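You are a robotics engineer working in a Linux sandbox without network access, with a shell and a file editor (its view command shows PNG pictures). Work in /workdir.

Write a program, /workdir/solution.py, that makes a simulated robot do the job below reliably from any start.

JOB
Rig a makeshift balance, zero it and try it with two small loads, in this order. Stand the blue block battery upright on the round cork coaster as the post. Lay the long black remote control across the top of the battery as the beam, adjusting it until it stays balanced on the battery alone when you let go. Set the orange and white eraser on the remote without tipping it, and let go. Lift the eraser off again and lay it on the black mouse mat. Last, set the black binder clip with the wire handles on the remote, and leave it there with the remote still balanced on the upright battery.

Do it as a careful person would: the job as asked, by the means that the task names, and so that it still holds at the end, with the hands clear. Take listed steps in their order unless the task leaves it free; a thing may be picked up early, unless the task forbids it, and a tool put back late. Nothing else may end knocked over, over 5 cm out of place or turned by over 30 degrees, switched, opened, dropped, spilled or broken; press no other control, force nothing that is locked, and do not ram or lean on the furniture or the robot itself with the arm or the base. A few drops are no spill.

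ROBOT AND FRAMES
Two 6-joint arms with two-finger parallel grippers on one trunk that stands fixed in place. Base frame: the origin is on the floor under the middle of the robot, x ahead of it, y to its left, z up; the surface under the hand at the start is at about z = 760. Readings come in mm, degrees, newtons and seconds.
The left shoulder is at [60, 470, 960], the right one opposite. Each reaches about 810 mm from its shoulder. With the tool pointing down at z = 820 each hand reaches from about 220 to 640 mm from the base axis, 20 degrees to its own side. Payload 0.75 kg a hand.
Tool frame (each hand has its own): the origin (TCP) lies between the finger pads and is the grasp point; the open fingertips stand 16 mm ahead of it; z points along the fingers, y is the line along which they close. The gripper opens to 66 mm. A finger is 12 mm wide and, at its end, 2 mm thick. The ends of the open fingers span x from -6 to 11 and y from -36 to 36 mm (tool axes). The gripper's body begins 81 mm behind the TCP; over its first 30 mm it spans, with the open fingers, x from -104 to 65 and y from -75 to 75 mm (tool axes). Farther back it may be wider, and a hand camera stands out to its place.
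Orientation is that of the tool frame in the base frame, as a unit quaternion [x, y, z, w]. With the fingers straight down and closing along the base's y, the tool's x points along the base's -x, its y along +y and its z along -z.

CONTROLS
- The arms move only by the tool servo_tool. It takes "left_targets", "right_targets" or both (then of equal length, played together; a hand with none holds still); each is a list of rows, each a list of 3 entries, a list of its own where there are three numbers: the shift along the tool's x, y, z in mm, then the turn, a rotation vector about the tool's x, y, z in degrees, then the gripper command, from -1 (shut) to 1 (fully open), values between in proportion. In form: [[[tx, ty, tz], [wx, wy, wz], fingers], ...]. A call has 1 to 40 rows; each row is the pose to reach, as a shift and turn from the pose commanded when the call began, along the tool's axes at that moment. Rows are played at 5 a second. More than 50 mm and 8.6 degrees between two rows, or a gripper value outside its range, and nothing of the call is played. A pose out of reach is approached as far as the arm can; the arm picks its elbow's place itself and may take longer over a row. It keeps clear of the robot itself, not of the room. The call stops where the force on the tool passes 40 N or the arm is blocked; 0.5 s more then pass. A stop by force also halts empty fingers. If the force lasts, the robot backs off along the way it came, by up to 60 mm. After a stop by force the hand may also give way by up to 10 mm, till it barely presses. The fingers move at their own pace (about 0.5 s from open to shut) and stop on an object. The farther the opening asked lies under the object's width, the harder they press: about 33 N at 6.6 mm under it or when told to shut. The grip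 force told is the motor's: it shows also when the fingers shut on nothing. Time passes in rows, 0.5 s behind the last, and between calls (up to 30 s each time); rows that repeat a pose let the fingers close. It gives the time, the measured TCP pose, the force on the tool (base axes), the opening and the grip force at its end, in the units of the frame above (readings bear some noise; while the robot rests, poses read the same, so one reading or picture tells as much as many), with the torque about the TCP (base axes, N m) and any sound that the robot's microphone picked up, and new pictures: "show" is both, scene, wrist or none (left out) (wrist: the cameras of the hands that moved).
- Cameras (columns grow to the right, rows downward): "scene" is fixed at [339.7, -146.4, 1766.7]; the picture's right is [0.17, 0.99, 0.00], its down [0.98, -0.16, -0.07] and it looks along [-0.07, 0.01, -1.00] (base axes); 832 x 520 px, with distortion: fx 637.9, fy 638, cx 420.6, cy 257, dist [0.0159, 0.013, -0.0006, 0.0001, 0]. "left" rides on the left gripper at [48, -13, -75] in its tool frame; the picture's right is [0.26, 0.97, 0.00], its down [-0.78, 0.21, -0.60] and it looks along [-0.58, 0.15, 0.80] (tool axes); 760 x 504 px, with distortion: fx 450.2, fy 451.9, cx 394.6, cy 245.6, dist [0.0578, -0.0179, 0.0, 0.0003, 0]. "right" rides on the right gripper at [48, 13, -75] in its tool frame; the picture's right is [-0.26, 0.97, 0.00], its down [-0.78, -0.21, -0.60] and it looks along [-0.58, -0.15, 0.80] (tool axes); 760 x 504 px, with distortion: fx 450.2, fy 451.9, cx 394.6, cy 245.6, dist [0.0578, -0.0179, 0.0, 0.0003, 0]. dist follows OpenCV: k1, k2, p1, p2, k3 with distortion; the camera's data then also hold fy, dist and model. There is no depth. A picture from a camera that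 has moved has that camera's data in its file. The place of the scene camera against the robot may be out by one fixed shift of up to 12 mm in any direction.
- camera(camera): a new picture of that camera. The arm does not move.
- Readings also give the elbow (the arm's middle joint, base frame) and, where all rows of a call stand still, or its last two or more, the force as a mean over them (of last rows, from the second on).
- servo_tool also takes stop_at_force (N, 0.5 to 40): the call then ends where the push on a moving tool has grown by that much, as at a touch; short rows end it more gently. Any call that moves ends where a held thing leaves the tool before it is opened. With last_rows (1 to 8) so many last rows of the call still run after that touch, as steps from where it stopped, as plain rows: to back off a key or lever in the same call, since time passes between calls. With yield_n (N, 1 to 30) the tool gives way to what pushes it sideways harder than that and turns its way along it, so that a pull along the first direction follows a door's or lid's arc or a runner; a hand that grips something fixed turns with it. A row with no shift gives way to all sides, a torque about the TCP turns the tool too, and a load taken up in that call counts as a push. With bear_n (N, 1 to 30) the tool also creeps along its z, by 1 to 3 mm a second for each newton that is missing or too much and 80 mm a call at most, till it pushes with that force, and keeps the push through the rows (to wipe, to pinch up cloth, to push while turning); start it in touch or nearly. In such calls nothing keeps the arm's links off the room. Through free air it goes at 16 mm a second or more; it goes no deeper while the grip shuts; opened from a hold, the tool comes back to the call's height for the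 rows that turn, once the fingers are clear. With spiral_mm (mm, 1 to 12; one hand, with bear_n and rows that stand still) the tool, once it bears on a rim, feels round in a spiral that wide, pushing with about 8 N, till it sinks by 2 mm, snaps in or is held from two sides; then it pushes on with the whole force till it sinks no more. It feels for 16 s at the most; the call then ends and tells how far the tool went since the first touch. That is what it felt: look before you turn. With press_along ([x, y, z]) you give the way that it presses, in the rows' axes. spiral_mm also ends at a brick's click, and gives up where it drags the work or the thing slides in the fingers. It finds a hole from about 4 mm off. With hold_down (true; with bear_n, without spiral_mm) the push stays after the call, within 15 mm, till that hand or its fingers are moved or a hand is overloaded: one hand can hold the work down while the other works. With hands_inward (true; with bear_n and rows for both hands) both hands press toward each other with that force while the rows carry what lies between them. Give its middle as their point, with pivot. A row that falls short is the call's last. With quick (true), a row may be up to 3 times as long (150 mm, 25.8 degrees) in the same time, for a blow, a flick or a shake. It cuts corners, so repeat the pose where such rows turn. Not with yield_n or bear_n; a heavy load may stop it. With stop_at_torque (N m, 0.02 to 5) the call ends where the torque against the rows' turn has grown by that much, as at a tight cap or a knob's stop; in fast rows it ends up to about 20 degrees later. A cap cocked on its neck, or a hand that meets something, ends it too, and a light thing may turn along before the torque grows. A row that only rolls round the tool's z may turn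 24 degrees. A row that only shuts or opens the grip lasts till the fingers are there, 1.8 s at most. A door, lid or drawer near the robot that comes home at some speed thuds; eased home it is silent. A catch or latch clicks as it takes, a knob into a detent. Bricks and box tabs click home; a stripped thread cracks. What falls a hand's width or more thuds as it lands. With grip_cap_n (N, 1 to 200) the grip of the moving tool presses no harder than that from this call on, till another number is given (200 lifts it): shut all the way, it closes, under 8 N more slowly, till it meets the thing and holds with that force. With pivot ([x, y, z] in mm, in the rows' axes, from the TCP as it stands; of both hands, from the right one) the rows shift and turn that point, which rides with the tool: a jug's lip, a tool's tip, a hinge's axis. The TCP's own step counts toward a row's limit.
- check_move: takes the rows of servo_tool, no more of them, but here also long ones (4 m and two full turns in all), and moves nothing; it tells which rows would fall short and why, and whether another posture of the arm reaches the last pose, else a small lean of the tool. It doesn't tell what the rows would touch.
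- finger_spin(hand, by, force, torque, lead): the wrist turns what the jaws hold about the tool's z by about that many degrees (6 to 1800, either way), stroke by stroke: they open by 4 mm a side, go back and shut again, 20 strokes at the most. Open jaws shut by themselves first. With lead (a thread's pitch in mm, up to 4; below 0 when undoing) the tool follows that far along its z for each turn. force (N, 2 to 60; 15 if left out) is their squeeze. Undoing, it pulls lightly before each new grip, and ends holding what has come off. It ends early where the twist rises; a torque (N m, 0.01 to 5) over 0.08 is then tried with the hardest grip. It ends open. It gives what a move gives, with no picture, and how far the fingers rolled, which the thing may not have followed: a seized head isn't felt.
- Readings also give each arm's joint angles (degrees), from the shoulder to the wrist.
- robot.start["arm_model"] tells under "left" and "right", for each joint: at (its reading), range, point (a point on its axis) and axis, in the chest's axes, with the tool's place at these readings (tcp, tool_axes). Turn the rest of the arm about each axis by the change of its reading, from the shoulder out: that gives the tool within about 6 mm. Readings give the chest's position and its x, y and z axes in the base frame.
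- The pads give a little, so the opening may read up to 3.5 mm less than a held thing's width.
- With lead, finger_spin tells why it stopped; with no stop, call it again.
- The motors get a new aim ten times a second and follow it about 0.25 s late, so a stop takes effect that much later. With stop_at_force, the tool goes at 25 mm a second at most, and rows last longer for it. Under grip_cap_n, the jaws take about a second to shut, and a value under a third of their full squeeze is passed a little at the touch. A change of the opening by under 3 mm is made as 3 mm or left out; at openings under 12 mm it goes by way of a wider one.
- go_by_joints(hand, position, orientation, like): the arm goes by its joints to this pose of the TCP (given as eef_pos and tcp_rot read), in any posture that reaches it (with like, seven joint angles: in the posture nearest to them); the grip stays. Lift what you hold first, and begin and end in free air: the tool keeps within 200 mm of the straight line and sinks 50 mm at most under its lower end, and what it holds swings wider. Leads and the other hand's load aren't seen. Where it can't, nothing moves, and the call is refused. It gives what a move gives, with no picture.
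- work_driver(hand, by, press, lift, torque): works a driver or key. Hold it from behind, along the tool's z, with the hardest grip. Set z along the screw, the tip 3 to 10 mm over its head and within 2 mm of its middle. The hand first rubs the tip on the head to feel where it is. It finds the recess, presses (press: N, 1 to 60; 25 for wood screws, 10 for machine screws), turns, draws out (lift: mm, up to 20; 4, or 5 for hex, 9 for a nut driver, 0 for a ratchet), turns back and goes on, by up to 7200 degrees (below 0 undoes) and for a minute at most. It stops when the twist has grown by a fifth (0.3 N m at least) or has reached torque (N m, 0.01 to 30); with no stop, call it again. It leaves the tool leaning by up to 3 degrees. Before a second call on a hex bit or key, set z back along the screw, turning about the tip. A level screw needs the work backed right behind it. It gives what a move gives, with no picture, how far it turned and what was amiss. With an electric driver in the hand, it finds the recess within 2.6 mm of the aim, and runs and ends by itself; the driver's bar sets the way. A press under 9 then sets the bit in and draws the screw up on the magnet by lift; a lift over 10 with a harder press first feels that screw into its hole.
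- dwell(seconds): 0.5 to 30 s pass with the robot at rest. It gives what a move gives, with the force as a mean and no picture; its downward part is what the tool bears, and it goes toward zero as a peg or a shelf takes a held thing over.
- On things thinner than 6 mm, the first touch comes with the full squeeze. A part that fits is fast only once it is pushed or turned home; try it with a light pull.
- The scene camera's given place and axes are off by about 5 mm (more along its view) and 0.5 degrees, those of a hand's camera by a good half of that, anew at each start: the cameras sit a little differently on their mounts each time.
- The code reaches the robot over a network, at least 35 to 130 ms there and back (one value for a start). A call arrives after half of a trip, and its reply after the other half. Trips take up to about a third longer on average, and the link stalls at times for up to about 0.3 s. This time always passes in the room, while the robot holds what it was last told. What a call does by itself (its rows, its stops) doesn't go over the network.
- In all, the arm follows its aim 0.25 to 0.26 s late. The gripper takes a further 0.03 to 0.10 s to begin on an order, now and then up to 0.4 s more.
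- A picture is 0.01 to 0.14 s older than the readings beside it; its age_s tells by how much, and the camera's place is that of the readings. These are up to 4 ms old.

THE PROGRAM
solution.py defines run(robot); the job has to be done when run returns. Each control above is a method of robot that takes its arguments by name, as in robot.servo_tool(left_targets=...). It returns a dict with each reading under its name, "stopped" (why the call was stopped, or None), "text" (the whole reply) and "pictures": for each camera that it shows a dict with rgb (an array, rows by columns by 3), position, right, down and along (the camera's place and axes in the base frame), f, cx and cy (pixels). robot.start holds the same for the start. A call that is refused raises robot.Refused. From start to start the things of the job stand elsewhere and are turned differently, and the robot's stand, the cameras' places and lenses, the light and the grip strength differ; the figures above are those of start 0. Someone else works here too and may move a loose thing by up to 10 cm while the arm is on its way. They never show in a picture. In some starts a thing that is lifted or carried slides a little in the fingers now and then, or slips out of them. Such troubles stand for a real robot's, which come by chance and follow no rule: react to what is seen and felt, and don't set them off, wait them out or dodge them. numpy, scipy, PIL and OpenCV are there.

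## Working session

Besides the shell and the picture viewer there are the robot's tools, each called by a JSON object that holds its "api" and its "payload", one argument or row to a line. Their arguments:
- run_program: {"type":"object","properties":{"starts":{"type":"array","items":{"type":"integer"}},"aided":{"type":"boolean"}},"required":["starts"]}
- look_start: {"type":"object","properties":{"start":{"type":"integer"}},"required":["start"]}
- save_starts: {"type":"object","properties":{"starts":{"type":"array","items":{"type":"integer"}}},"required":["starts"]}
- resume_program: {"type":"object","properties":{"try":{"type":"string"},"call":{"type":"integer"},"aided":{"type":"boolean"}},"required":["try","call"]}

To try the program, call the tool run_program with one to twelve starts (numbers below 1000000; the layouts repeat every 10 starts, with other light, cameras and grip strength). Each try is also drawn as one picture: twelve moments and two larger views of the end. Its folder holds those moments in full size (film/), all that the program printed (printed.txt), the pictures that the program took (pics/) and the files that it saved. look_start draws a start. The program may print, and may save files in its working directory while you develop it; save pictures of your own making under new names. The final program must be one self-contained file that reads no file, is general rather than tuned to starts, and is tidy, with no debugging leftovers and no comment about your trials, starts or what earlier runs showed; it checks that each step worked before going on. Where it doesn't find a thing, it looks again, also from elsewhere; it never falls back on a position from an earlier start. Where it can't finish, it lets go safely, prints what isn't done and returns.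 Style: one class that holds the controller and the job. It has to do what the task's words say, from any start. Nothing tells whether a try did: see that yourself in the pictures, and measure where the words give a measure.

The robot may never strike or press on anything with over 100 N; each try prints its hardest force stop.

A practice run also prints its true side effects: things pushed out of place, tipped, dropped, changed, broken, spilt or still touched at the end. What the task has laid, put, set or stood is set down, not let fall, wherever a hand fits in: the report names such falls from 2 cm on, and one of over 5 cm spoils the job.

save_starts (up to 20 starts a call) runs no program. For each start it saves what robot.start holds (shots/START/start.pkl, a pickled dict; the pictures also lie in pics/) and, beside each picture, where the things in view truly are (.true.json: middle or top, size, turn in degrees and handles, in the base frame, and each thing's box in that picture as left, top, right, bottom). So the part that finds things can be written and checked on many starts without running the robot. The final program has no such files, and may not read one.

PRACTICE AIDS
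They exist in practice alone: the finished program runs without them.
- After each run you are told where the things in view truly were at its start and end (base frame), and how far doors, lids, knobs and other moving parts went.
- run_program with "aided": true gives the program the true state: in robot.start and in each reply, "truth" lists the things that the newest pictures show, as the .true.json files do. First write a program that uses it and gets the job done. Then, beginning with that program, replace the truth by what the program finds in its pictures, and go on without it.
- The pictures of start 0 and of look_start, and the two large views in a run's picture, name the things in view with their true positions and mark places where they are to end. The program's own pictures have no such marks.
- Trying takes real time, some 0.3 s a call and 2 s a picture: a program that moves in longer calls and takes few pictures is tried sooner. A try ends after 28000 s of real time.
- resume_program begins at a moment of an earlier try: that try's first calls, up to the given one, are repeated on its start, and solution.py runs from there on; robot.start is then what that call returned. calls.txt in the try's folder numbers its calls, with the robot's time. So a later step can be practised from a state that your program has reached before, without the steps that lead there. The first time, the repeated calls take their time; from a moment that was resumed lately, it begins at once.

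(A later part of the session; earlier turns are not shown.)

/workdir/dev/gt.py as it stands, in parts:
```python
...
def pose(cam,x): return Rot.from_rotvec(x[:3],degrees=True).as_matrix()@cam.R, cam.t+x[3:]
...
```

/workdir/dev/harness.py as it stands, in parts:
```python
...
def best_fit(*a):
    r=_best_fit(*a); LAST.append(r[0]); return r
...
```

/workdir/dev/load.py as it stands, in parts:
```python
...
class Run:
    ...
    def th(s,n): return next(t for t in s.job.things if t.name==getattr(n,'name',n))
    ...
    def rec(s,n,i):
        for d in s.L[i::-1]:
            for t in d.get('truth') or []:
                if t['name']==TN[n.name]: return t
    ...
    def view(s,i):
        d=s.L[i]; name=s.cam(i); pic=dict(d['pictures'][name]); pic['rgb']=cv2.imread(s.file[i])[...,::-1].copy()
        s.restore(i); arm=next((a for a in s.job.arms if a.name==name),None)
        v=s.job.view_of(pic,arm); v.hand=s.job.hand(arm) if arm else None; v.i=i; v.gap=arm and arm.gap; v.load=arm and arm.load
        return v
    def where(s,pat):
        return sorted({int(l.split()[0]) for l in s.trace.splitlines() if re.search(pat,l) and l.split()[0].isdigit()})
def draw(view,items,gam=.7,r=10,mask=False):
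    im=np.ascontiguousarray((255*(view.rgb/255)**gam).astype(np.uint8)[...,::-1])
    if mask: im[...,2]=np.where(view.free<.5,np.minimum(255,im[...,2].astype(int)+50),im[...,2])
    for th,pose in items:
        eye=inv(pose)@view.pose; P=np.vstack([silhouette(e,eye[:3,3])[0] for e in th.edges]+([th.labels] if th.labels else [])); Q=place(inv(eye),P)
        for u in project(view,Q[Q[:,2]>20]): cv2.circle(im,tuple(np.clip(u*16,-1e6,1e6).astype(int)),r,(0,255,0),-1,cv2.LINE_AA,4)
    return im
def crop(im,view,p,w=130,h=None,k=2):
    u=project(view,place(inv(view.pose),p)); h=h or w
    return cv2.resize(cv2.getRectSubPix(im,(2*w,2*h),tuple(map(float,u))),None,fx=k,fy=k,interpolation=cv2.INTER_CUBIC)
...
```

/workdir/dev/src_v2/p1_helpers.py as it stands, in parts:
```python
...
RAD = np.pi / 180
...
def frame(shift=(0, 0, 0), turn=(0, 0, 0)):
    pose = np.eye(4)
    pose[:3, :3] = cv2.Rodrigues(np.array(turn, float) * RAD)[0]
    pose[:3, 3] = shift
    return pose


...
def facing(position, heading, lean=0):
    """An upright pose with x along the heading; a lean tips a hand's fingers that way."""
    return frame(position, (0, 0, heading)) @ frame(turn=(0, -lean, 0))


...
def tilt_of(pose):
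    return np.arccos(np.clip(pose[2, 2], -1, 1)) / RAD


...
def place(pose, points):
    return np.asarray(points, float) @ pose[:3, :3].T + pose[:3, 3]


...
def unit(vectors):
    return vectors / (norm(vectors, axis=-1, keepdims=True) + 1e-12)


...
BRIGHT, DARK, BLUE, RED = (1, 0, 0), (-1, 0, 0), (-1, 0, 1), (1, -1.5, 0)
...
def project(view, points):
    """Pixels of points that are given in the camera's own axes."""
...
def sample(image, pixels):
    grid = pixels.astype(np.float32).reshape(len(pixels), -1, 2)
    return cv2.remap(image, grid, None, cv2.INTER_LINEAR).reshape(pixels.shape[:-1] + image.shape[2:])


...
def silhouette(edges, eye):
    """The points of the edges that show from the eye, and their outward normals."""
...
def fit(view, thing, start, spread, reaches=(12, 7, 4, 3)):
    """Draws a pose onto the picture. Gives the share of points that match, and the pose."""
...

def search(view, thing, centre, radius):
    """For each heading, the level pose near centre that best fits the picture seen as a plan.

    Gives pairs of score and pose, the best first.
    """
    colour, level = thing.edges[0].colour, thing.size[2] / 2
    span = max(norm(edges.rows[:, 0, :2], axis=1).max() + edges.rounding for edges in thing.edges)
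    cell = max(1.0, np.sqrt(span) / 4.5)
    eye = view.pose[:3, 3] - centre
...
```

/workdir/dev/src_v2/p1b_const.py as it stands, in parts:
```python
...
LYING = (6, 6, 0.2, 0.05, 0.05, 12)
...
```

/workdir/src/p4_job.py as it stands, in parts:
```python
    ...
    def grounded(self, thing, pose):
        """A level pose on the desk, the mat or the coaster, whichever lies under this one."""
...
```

View /tmp/a.png

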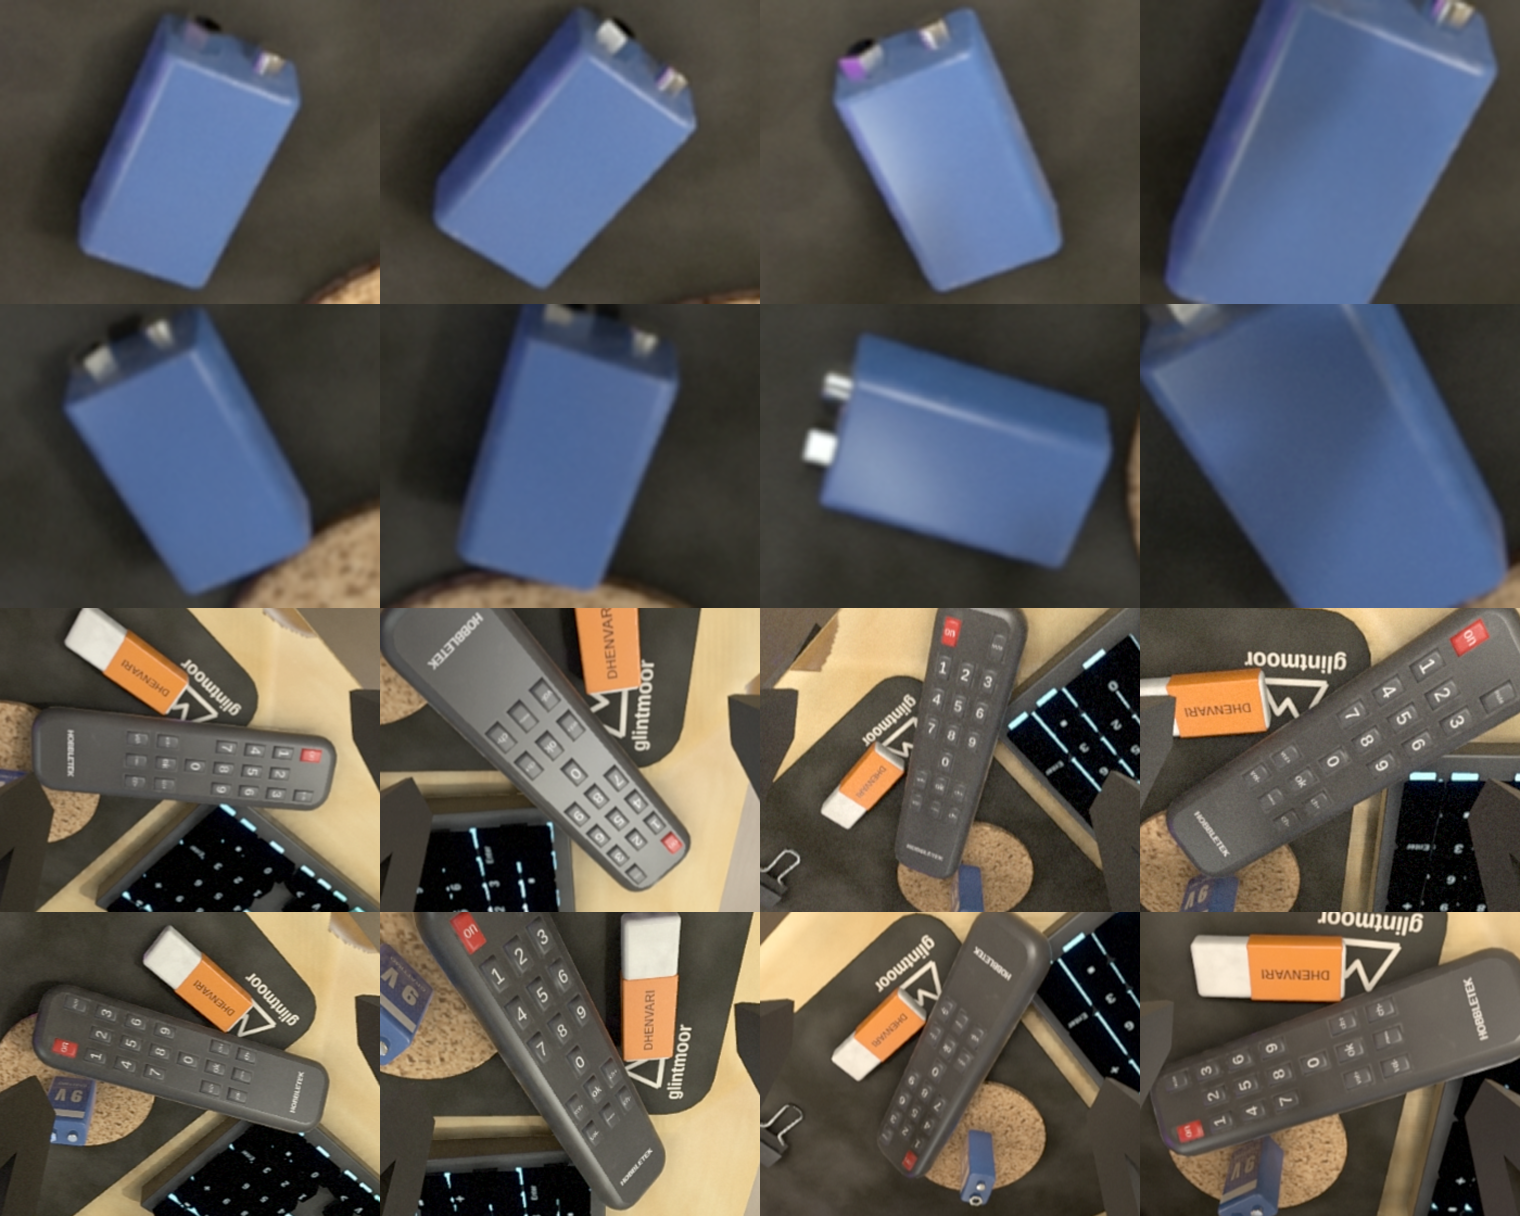

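```bash
cd /workdir/dev && cat > t_lean.py <<'E'
from load import *
LEANING=(6,6,8,12,8,8)
ims=[]
for s in (113,114):
    R=Run('017_start%d'%s); j=R.job; th=j.remote
    W=R.where('fallen view'); c=place(R.off,R.rec(th,W[-1])['centre'])
    for i in W:
        v=R.view(i); t0=time.time(); g=j.grounded(th,frame(c+(10,-10,0)))
        H=search(v,th,g[:3,3],110); starts=[j.grounded(th,p) for _,p in H[:8]]
        lv=best_fit(v,th,starts,LYING)
        res=[]
        for k,st in enumerate(starts[:4]):
            for roll in (0,-20,20,-40,40):
                for pitch in (0,-7,7):
                    lift=abs(np.sin(roll*RAD))*th.size[1]/2+abs(np.sin(pitch*RAD))*th.size[0]/2
                    ray=unit(v.pose[:3,3]-st[:3,3]); p0=frame(ray*lift/ray[2])@st@frame(turn=(roll,pitch,0))
                    m,p=fit(v,th,p0,LEANING,(20,12,7,4,3)); res.append((m,k,roll,pitch,p))
        res.sort(key=lambda r:-r[0]); m,k,roll,pitch,p=res[0]
        good=[(r[1],r[2],r[3]) for r in res if r[0]>m-.08]
        print(s,i,v.arm.name,'search %.2f'%H[0][0],(H[0][1][:2,3]-c[:2]).round(),'level %.2f'%lv[0],'best %.2f'%m,'err',place(p,(0,0,8.7))-c,'tilt %.0f'%tilt_of(p),len(good),sorted(good)[:5],'%.1fs'%(time.time()-t0))
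        ims.append(cv2.resize(crop(draw(v,[(th,p)],r=16),v,c,w=200,h=160,k=1),(380,304)))
while len(ims)%4: ims.append(ims[0]*0)
cv2.imwrite('/tmp/a.png',np.vstack([np.hstack(ims[k:k+4]) for k in range(0,len(ims),4)]))
E
python3 t_lean.py
```

```text
113 127 right search 0.58 [ 25.00  63.00] level 0.29 best 0.72 err [ 1.48  0.15  0.29] tilt 17 1 [(2, 20, 0)] 3.0s
113 129 right search 0.53 [-32.00   5.00] level 0.24 best 0.30 err [-28.58   0.01  -2.91] tilt 59 25 [(0, -40, -7), (0, -40, 0), (0, -20, -7), (0, -20, 0), (0, -20, 7)] 2.9s
113 131 right search 0.49 [ 27.00  53.00] level 0.23 best 0.32 err [  4.16  54.46  18.25] tilt 38 5 [(1, -40, 0), (3, -40, -7), (3, 20, 0), (3, 20, 7), (3, 40, 0)] 2.8s
113 134 right search 0.42 [  8.00  23.00] level 0.21 best 0.34 err [ 32.51 -28.00  22.02] tilt 40 6 [(0, 40, 0), (1, -20, -7), (1, -20, 7), (1, 0, -7), (1, 0, 0)] 3.0s
113 138 left search 0.52 [ 23.00  57.00] level 0.25 best 0.71 err [-0.36 -0.39  0.60] tilt 20 6 [(3, -40, -7), (3, -40, 0), (3, -40, 7), (3, -20, -7), (3, -20, 0)] 2.7s
113 140 left search 0.53 [ 25.00  53.00] level 0.27 best 0.30 err [13.90 52.95 -6.31] tilt 11 28 [(0, -40, -7), (0, -20, 0), (0, 20, -7), (0, 40, 0), (0, 40, 7)] 2.6s
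113 142 left search 0.55 [ 23.00  55.00] level 0.29 best 0.73 err [ 0.61 -0.71  1.21] tilt 22 6 [(2, -40, 7), (2, -20, 7), (3, -40, 0), (3, -40, 7), (3, -20, 0)] 2.5s
113 146 left search 0.46 [ 64.00 -64.00] level 0.20 best 0.31 err [ 36.28 -44.78  26.83] tilt 43 17 [(0, -40, 0), (0, -40, 7), (0, -20, -7), (0, -20, 0), (0, -20, 7)] 2.6s
114 117 right search 0.53 [-5.00 57.00] level 0.23 best 0.34 err [-10.36  46.64   1.64] tilt 8 8 [(0, -20, 7), (0, 0, 0), (0, 0, 7), (0, 20, 7), (0, 40, -7)] 2.6s
114 119 right search 0.52 [-11.00   5.00] level 0.30 best 0.59 err [-8.08 -6.69 -1.04] tilt 42 4 [(0, 20, 0), (0, 20, 7), (1, 20, 0), (1, 20, 7)] 2.7s
114 121 right search 0.46 [ 29.00 -23.00] level 0.20 best 0.29 err [ 16.15 -28.17  14.61] tilt 51 24 [(0, -40, -7), (0, -40, 0), (0, -40, 7), (0, -20, -7), (0, 0, -7)] 2.6s
114 124 right search 0.48 [ 45.00  11.00] level 0.27 best 0.45 err [ 34.51   4.18   8.68] tilt 25 11 [(0, -20, -7), (0, 0, -7), (0, 20, -7), (0, 40, -7), (1, -40, 0)] 2.6s
114 128 left search 0.59 [-13.00  67.00] level 0.21 best 0.30 err [-14.48  69.23  -1.10] tilt 20 27 [(0, -40, 0), (0, 0, -7), (0, 0, 0), (0, 0, 7), (0, 20, -7)] 2.6s
114 130 left search 0.47 [-23.00  65.00] level 0.26 best 0.29 err [ 96.82 -42.16  -5.39] tilt 37 7 [(0, -40, -7), (0, 0, -7), (0, 20, 0), (2, -40, 0), (2, -20, 0)] 3.0s
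114 132 left search 0.49 [-46.00 -93.00] level 0.21 best 0.33 err [41.32 25.84 -4.09] tilt 49 27 [(0, -40, -7), (0, -40, 0), (0, -20, -7), (0, -20, 0), (0, 0, -7)] 2.6s
114 135 left search 0.44 [ 25.00 -56.00] level 0.17 best 0.32 err [  6.22 -47.50   7.20] tilt 39 5 [(1, 20, -7), (1, 40, -7), (1, 40, 0), (2, -20, -7), (2, 20, -7)] 2.6s
```

```bash
cd /workdir && python3 - <<'E'
p='src/p1_helpers.py'; s=open(p).read()
a=s.index('def search('); 
new='''def plan_of(view, thing, points, cell):
    """The picture laid onto a level grid of points, as four layers: the way that its edges
    run (two layers), where a thing's spots could lie, and where its labels could."""
    pixels = project(view, place(inv(view.pose), points))
    blur = 0.4 * cell * view.focal[0] / norm(view.pose[:3, 3] - points.mean(axis=(0, 1)))
    rgb, colour = sample(cv2.GaussianBlur(view.rgb, (0, 0), blur), pixels), thing.edges[0].colour
    valid = cv2.erode(sample(view.free, pixels), np.ones((5, 5))) > 0.99
    shade = cv2.GaussianBlur(rgb @ np.float32(colour or BRIGHT), (0, 0), 0.9 if colour else 0.5)
    rise = (cv2.Sobel(shade, cv2.CV_32F, 0, 1) + 1j * cv2.Sobel(shade, cv2.CV_32F, 1, 0)) * valid
    edges = -rise / np.hypot(abs(rise), 40) if colour else rise ** 2 / (abs(rise) ** 2 + 12 ** 2)
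    if thing.tint:
        spots = cv2.dilate(np.clip((rgb @ np.float32(thing.tint) - 10) / 25, 0, 1), np.ones((3, 3)))
    else:
        spots = (1 - abs(edges)) * valid
    ink = cv2.morphologyEx(rgb.min(axis=2), cv2.MORPH_TOPHAT, np.ones((4, 4))) * valid
    ink = cv2.dilate(np.clip(ink / 25, 0, 1), np.ones((3, 3)))
    layers = [edges.real, edges.imag, spots, 3 * (ink - cv2.GaussianBlur(ink, (0, 0), 2.5))]
    return cv2.GaussianBlur(np.dstack(layers).astype(np.float32), (0, 0), 0.7)


def search(view, thing, centre, radius, tilt=np.eye(4)):
    """For each heading, the pose near centre that best fits the picture seen as a plan.

    Gives pairs of score and pose, the best first.
    """
    level, eye = place(tilt, thing.size * (0, 0, 0.5))[2], view.pose[:3, 3] - centre
    span = max(norm(edges.rows[:, 0, :2], axis=1).max() + edges.rounding for edges in thing.edges)
    cell = max(1.0, np.sqrt(span) / 4.5)
    rim, room = int((1.2 * span + 2 * level * norm(eye[:2]) / eye[2]) / cell) + 4, int(radius / cell)
    axis = np.arange(-rim - room, rim + room + 1) * cell
    plan = plan_of(view, thing, np.dstack(np.meshgrid(axis, axis, level, indexing='ij')) + centre, cell)
    found = []
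    for heading in np.arange(0, thing.period, 2 * cell / span / RAD):
        turn = facing((0, 0, 0), heading) @ tilt
        outlines = [silhouette(edges, place(inv(turn), eye)) for edges in thing.edges]
        points, normals = (np.vstack(part) for part in zip(*outlines))
        angles = np.angle(normals @ turn[:2, :3].T @ (1, 1j)) * (1 if thing.edges[0].colour else 2)
        weights = np.c_[np.cos(angles), np.sin(angles), 0 * angles, 0 * angles] / len(points)
        for layer, marks in ((2, thing.spots), (3, thing.labels)):
            if marks:
                points = np.vstack([points, marks])
                weights = np.vstack([0.7 * weights] + [np.eye(4)[layer] * 0.3 / len(marks)] * len(marks))
        points = place(turn, points)
        points = eye + (points - eye) * ((level - eye[2]) / (points[:, 2] - eye[2]))[:, None]
        cells = np.clip(np.rint(points[:, :2] / cell).astype(int), -rim, rim) + rim
        template = np.zeros((2 * rim + 1, 2 * rim + 1, 4), np.float32)
        np.add.at(template, tuple(cells.T), weights)
        _, score, _, (column, row) = cv2.minMaxLoc(cv2.matchTemplate(plan, template, cv2.TM_CCORR))
        found.append((score, frame(centre + cell * np.array([row - room, column - room, 0])) @ turn))
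    return sorted(found, key=lambda pair: -pair[0])


'''
open(p,'w').write(s[:a]+new)
E
cd dev; cat > t_lean.py <<'E'
from load import *
LEANING=(6,6,8,12,8,8)
ims=[]
for s in map(int,sys.argv[1:]):
    R=Run('017_start%d'%s); j=R.job; th=j.remote
    W=R.where('fallen view'); c=place(R.off,R.rec(th,W[-1])['centre'])
    for i in W:
        v=R.view(i); t0=time.time(); g=j.grounded(th,frame(c+(10,-10,0)))
        H=[]
        for roll in (0,-20,20,-40,40):
            lift=abs(np.sin(roll*RAD))*th.size[1]/2+4
            H+=[(sc,roll,p) for sc,p in search(v,th,g[:3,3],110,frame((0,0,lift),(roll,0,0)))[:3]]
        H.sort(key=lambda h:-h[0])
        res=[(*fit(v,th,p,LEANING,(20,12,7,4,3)),k,roll) for k,(sc,roll,p) in enumerate(H)]
        res.sort(key=lambda r:-r[0]); m,p,k,roll=res[0]
        good=[(r[2],r[3]) for r in res if r[0]>m-.08]
        print(s,i,v.arm.name,'search %.2f'%H[0][0],H[0][1],(H[0][2][:2,3]-c[:2]).round(),'best %.2f'%m,'err',place(p,(0,0,8.7))-c,'tilt %.0f'%tilt_of(p),len(good),sorted(good)[:4],'%.1fs'%(time.time()-t0))
        ims.append(cv2.resize(crop(draw(v,[(th,p)],r=16),v,c,w=200,h=160,k=1),(380,304)))
while len(ims)%4: ims.append(ims[0]*0)
cv2.imwrite('/tmp/a%d.png'%s,np.vstack([np.hstack(ims[k:k+4]) for k in range(0,len(ims),4)]))
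E
(python3 t_lean.py 113 > /tmp/o1 & python3 t_lean.py 114 > /tmp/o2; wait; cat /tmp/o1 /tmp/o2)
```

```text
113 127 right search 0.64 -20 [ 2.00 -2.00] best 0.76 err [ 1.60  0.17  0.77] tilt 20 9 [(0, -20), (1, -20), (2, -20), (3, -40)] 5.5s
113 129 right search 0.47 -20 [ 25.00  98.00] best 0.46 err [ 22.59  93.86   5.17] tilt 16 6 [(0, -20), (1, -40), (2, 40), (4, -20)] 5.5s
113 131 right search 0.60 -20 [-0.00  3.00] best 0.69 err [ 0.45  0.36  1.91] tilt 20 7 [(0, -20), (1, -20), (2, -20), (3, 0)] 6.0s
113 134 right search 0.38 0 [-3.00 25.00] best 0.25 err [-10.30  37.37   6.42] tilt 39 6 [(0, 0), (2, -40), (9, 40), (10, 0)] 5.5s
113 138 left search 0.55 -20 [ 2.00  3.00] best 0.73 err [-0.37 -0.40  0.70] tilt 20 9 [(0, -20), (1, -20), (2, 0), (3, -20)] 5.9s
113 140 left search 0.62 -20 [-0.00  0.00] best 0.71 err [-0.79 -0.33  1.82] tilt 19 8 [(0, -20), (1, -20), (2, 0), (3, -20)] 6.0s
113 142 left search 0.52 -20 [ 8.00  7.00] best 0.75 err [ 0.64 -1.00  0.77] tilt 21 1 [(6, 0)] 6.0s
113 146 left search 0.40 -20 [-5.00 48.00] best 0.23 err [-3.22 42.75  7.32] tilt 36 14 [(0, -20), (1, 0), (2, 0), (3, 40)] 6.0s
114 117 right search 0.57 20 [-0.00 -2.00] best 0.69 err [-1.32 -0.65  2.27] tilt 41 8 [(0, 20), (1, 40), (2, 20), (3, 40)] 5.7s
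114 119 right search 0.46 40 [ 4.00  0.00] best 0.70 err [-0.34  0.35  1.56] tilt 42 3 [(0, 40), (1, 40), (8, 20)] 5.4s
114 121 right search 0.64 20 [-0.00 -2.00] best 0.72 err [-0.58 -1.29  0.86] tilt 41 9 [(0, 20), (1, 20), (2, 40), (3, 20)] 5.7s
114 124 right search 0.52 20 [-3.00 -2.00] best 0.65 err [-0.57 -1.04  1.41] tilt 41 4 [(1, 40), (3, 20), (4, 40), (5, 40)] 5.4s
114 128 left search 0.51 40 [ 2.00  3.00] best 0.68 err [-1.17 -1.08  1.16] tilt 43 5 [(0, 40), (1, 40), (3, 20), (4, 40)] 5.7s
114 130 left search 0.58 40 [-0.00  0.00] best 0.69 err [-1.20 -1.64  0.98] tilt 42 8 [(0, 40), (1, 40), (2, 20), (3, 20)] 5.7s
114 132 left search 0.41 0 [ 20.00 -54.00] best 0.68 err [-0.16 -0.50  2.89] tilt 45 1 [(3, 20)] 6.3s
114 135 left search 0.51 40 [ 2.00  5.00] best 0.70 err [-0.57 -1.66  1.10] tilt 42 6 [(0, 40), (1, 40), (2, 40), (3, 20)] 5.8s
```

```bash
cd /workdir && cat > solution.py <<'E'
import numpy as np
def run(robot):
    def go(rows,**k):
        r=robot.servo_tool(left_targets=rows,**k); print(r['left_eef_pos'],r['left_joint angles'],r['stopped'],'|',[l for l in r['text'].splitlines() if not l.startswith(('left_','right_','clock','chest'))]); return r
    print(robot.start['left_eef_pos'])
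    go([[[0,0,-20*k],[0,0,0],1] for k in range(1,16)])
    go([[[0,0,0],[0,0,0],1]]*2)
    go([[[0,0,20*k],[0,0,0],1] for k in range(1,6)])
    go([[[0,0,0],[0,0,8*k],1] for k in range(1,31)])
    go([[[0,0,0],[0,0,-8*k],1] for k in range(1,6)])
    go([[[0,0,0],[0,0,-8*k],1] for k in range(1,41)])
    go([[[0,0,0],[0,0,8*k],1] for k in range(1,6)])
E
```

```text
(no output)
```

{"api": "run_program", "payload": {
  "starts": [0],
  "aided": true
}}

```text
start 0: the program ran to its end; ended at 22 s after 7 calls; force stops 0; side effects: none; picture: runs/018_start0/film.png
truly, at the start (base frame, mm): block battery middle [410.0, -180.0, 787.0], turned -90.0 degrees; coaster middle [430.0, -60.0, 766.0], turned -90.0 degrees; remote control middle [290.0, 168.0, 769.0], turned 175.0 degrees; eraser middle [330.0, -50.0, 769.0], turned -90.0 degrees; mouse mat middle [422.0, -143.0, 761.0], turned -91.0 degrees; binder clip middle [330.0, -160.0, 771.0], turned 0.0 degrees; number pad enter key middle [370.0, 47.0, 786.0], slid to -0.0 (shut 0.0, open 4.0); number pad dot key middle [360.0, 66.0, 785.0], slid to -0.0 (shut 0.0, open 4.0); number pad three key middle [379.0, 66.0, 786.0], slid to -0.0 (shut 0.0, open 4.0); number pad two key middle [379.0, 85.0, 786.0], slid to -0.0 (shut 0.0, open 4.0); number pad zero key middle [360.0, 95.0, 785.0], slid to -0.0 (shut 0.0, open 4.0); number pad six key middle [398.0, 67.0, 787.0], slid to -0.0 (shut 0.0, open 4.0); number pad plus key middle [408.0, 48.0, 788.0], slid to -0.0 (shut 0.0, open 4.0); number pad five key middle [398.0, 86.0, 787.0], slid to -0.0 (shut 0.0, open 4.0); number pad one key middle [379.0, 104.0, 786.0], slid to -0.0 (shut 0.0, open 4.0); number pad nine key middle [417.0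, 67.0, 788.0], slid to -0.0 (shut 0.0, open 4.0)
truly, at the end (base frame, mm): block battery middle [410.0, -180.0, 787.0], turned -90.0 degrees; coaster middle [430.0, -60.0, 766.0], turned -90.0 degrees; remote control middle [290.0, 168.0, 769.0], turned 175.0 degrees; eraser middle [330.0, -50.0, 769.0], turned -90.0 degrees; mouse mat middle [422.0, -143.0, 761.0], turned -91.0 degrees; binder clip middle [330.0, -160.0, 771.0], turned 0.0 degrees; number pad dot key middle [360.0, 66.0, 785.0], slid to -0.0 (shut 0.0, open 4.0); number pad enter key middle [370.0, 47.0, 786.0], slid to -0.0 (shut 0.0, open 4.0); number pad three key middle [379.0, 66.0, 786.0], slid to -0.0 (shut 0.0, open 4.0); number pad two key middle [379.0, 85.0, 786.0], slid to -0.0 (shut 0.0, open 4.0); number pad zero key middle [360.0, 95.0, 785.0], slid to -0.0 (shut 0.0, open 4.0); number pad six key middle [398.0, 67.0, 787.0], slid to -0.0 (shut 0.0, open 4.0); number pad plus key middle [408.0, 48.0, 788.0], slid to -0.0 (shut 0.0, open 4.0); number pad five key middle [398.0, 86.0, 787.0], slid to -0.0 (shut 0.0, open 4.0); number pad one key middle [379.0, 104.0, 786.0], slid to -0.0 (shut 0.0, open 4.0); number pad nine key middle [417.0, 67.0, 788.0], slid to -0.0 (shut 0.0, open 4.0)
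truly, parts that move: number pad enter key slides from 0 (shut) to 4 (open) mm: -0 at the start, -0 to -0 on the way, -0 at the end; number pad dot key slides from 0 (shut) to 4 (open) mm: -0 at the start, -0 to -0 on the way, -0 at the end; number pad three key slides from 0 (shut) to 4 (open) mm: -0 at the start, -0 to -0 on the way, -0 at the end; number pad two key slides from 0 (shut) to 4 (open) mm: -0 at the start, -0 to -0 on the way, -0 at the end; number pad zero key slides from 0 (shut) to 4 (open) mm: -0 at the start, -0 to -0 on the way, -0 at the end; number pad six key slides from 0 (shut) to 4 (open) mm: -0 at the start, -0 to -0 on the way, -0 at the end; number pad plus key slides from 0 (shut) to 4 (open) mm: -0 at the start, -0 to -0 on the way, -0 at the end; number pad five key slides from 0 (shut) to 4 (open) mm: -0 at the start, -0 to -0 on the way, -0 at the end
[349.2, 56.0, 1000.8]
[349.8, 55.6, 1094.9] [55.0, 43.1, 0.0, 15.5, 0.2, 121.0, 55.0] None | ['left hand out of reach, approached as far as the arm can: row 5 (row 5: the arm is stretched; short by 15.0 mm and 0.0 degrees)', "left joints allow a turn about the tool's z of: [230.0, -120.0]"]
[349.9, 55.4, 1095.3] [55.0, 43.2, 0.0, 15.3, 0.2, 121.1, 55.0] None | ["left joints allow a turn about the tool's z of: [230.0, -120.0]"]
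[349.4, 55.4, 975.4] [55.0, 33.1, 0.0, 57.7, 0.1, 91.5, 54.9] None | ["left joints allow a turn about the tool's z of: [230.0, -120.0]"]
[348.2, 55.6, 975.1] [55.2, 32.5, 0.0, 58.6, 0.0, 90.7, -175.2] None | ['left hand out of reach, approached as far as the arm can: row 30 (row 30: joint 6 at its end (1 is at the shoulder); short by 1.0 mm and 10.0 degrees)', "left joints allow a turn about the tool's z of: [0.0, -350.0]"]
[347.6, 54.7, 975.4] [55.3, 32.5, 0.0, 58.6, 0.0, 90.7, -135.7] None | ["left joints allow a turn about the tool's z of: [40.0, -310.0]"]
[348.1, 55.7, 977.1] [55.1, 32.3, 0.0, 58.7, 0.2, 90.7, 175.0] None | ['left hand out of reach, approached as far as the arm can: row 40 (row 40: joint 6 at its end (1 is at the shoulder); short by 2.0 mm and 9.0 degrees)', "left joints allow a turn about the tool's z of: [350.0, 0.0]"]
[349.5, 56.7, 977.8] [54.9, 32.3, 0.0, 58.5, 0.2, 90.9, 135.8] None | ["left joints allow a turn about the tool's z of: [310.0, -40.0]"]
```

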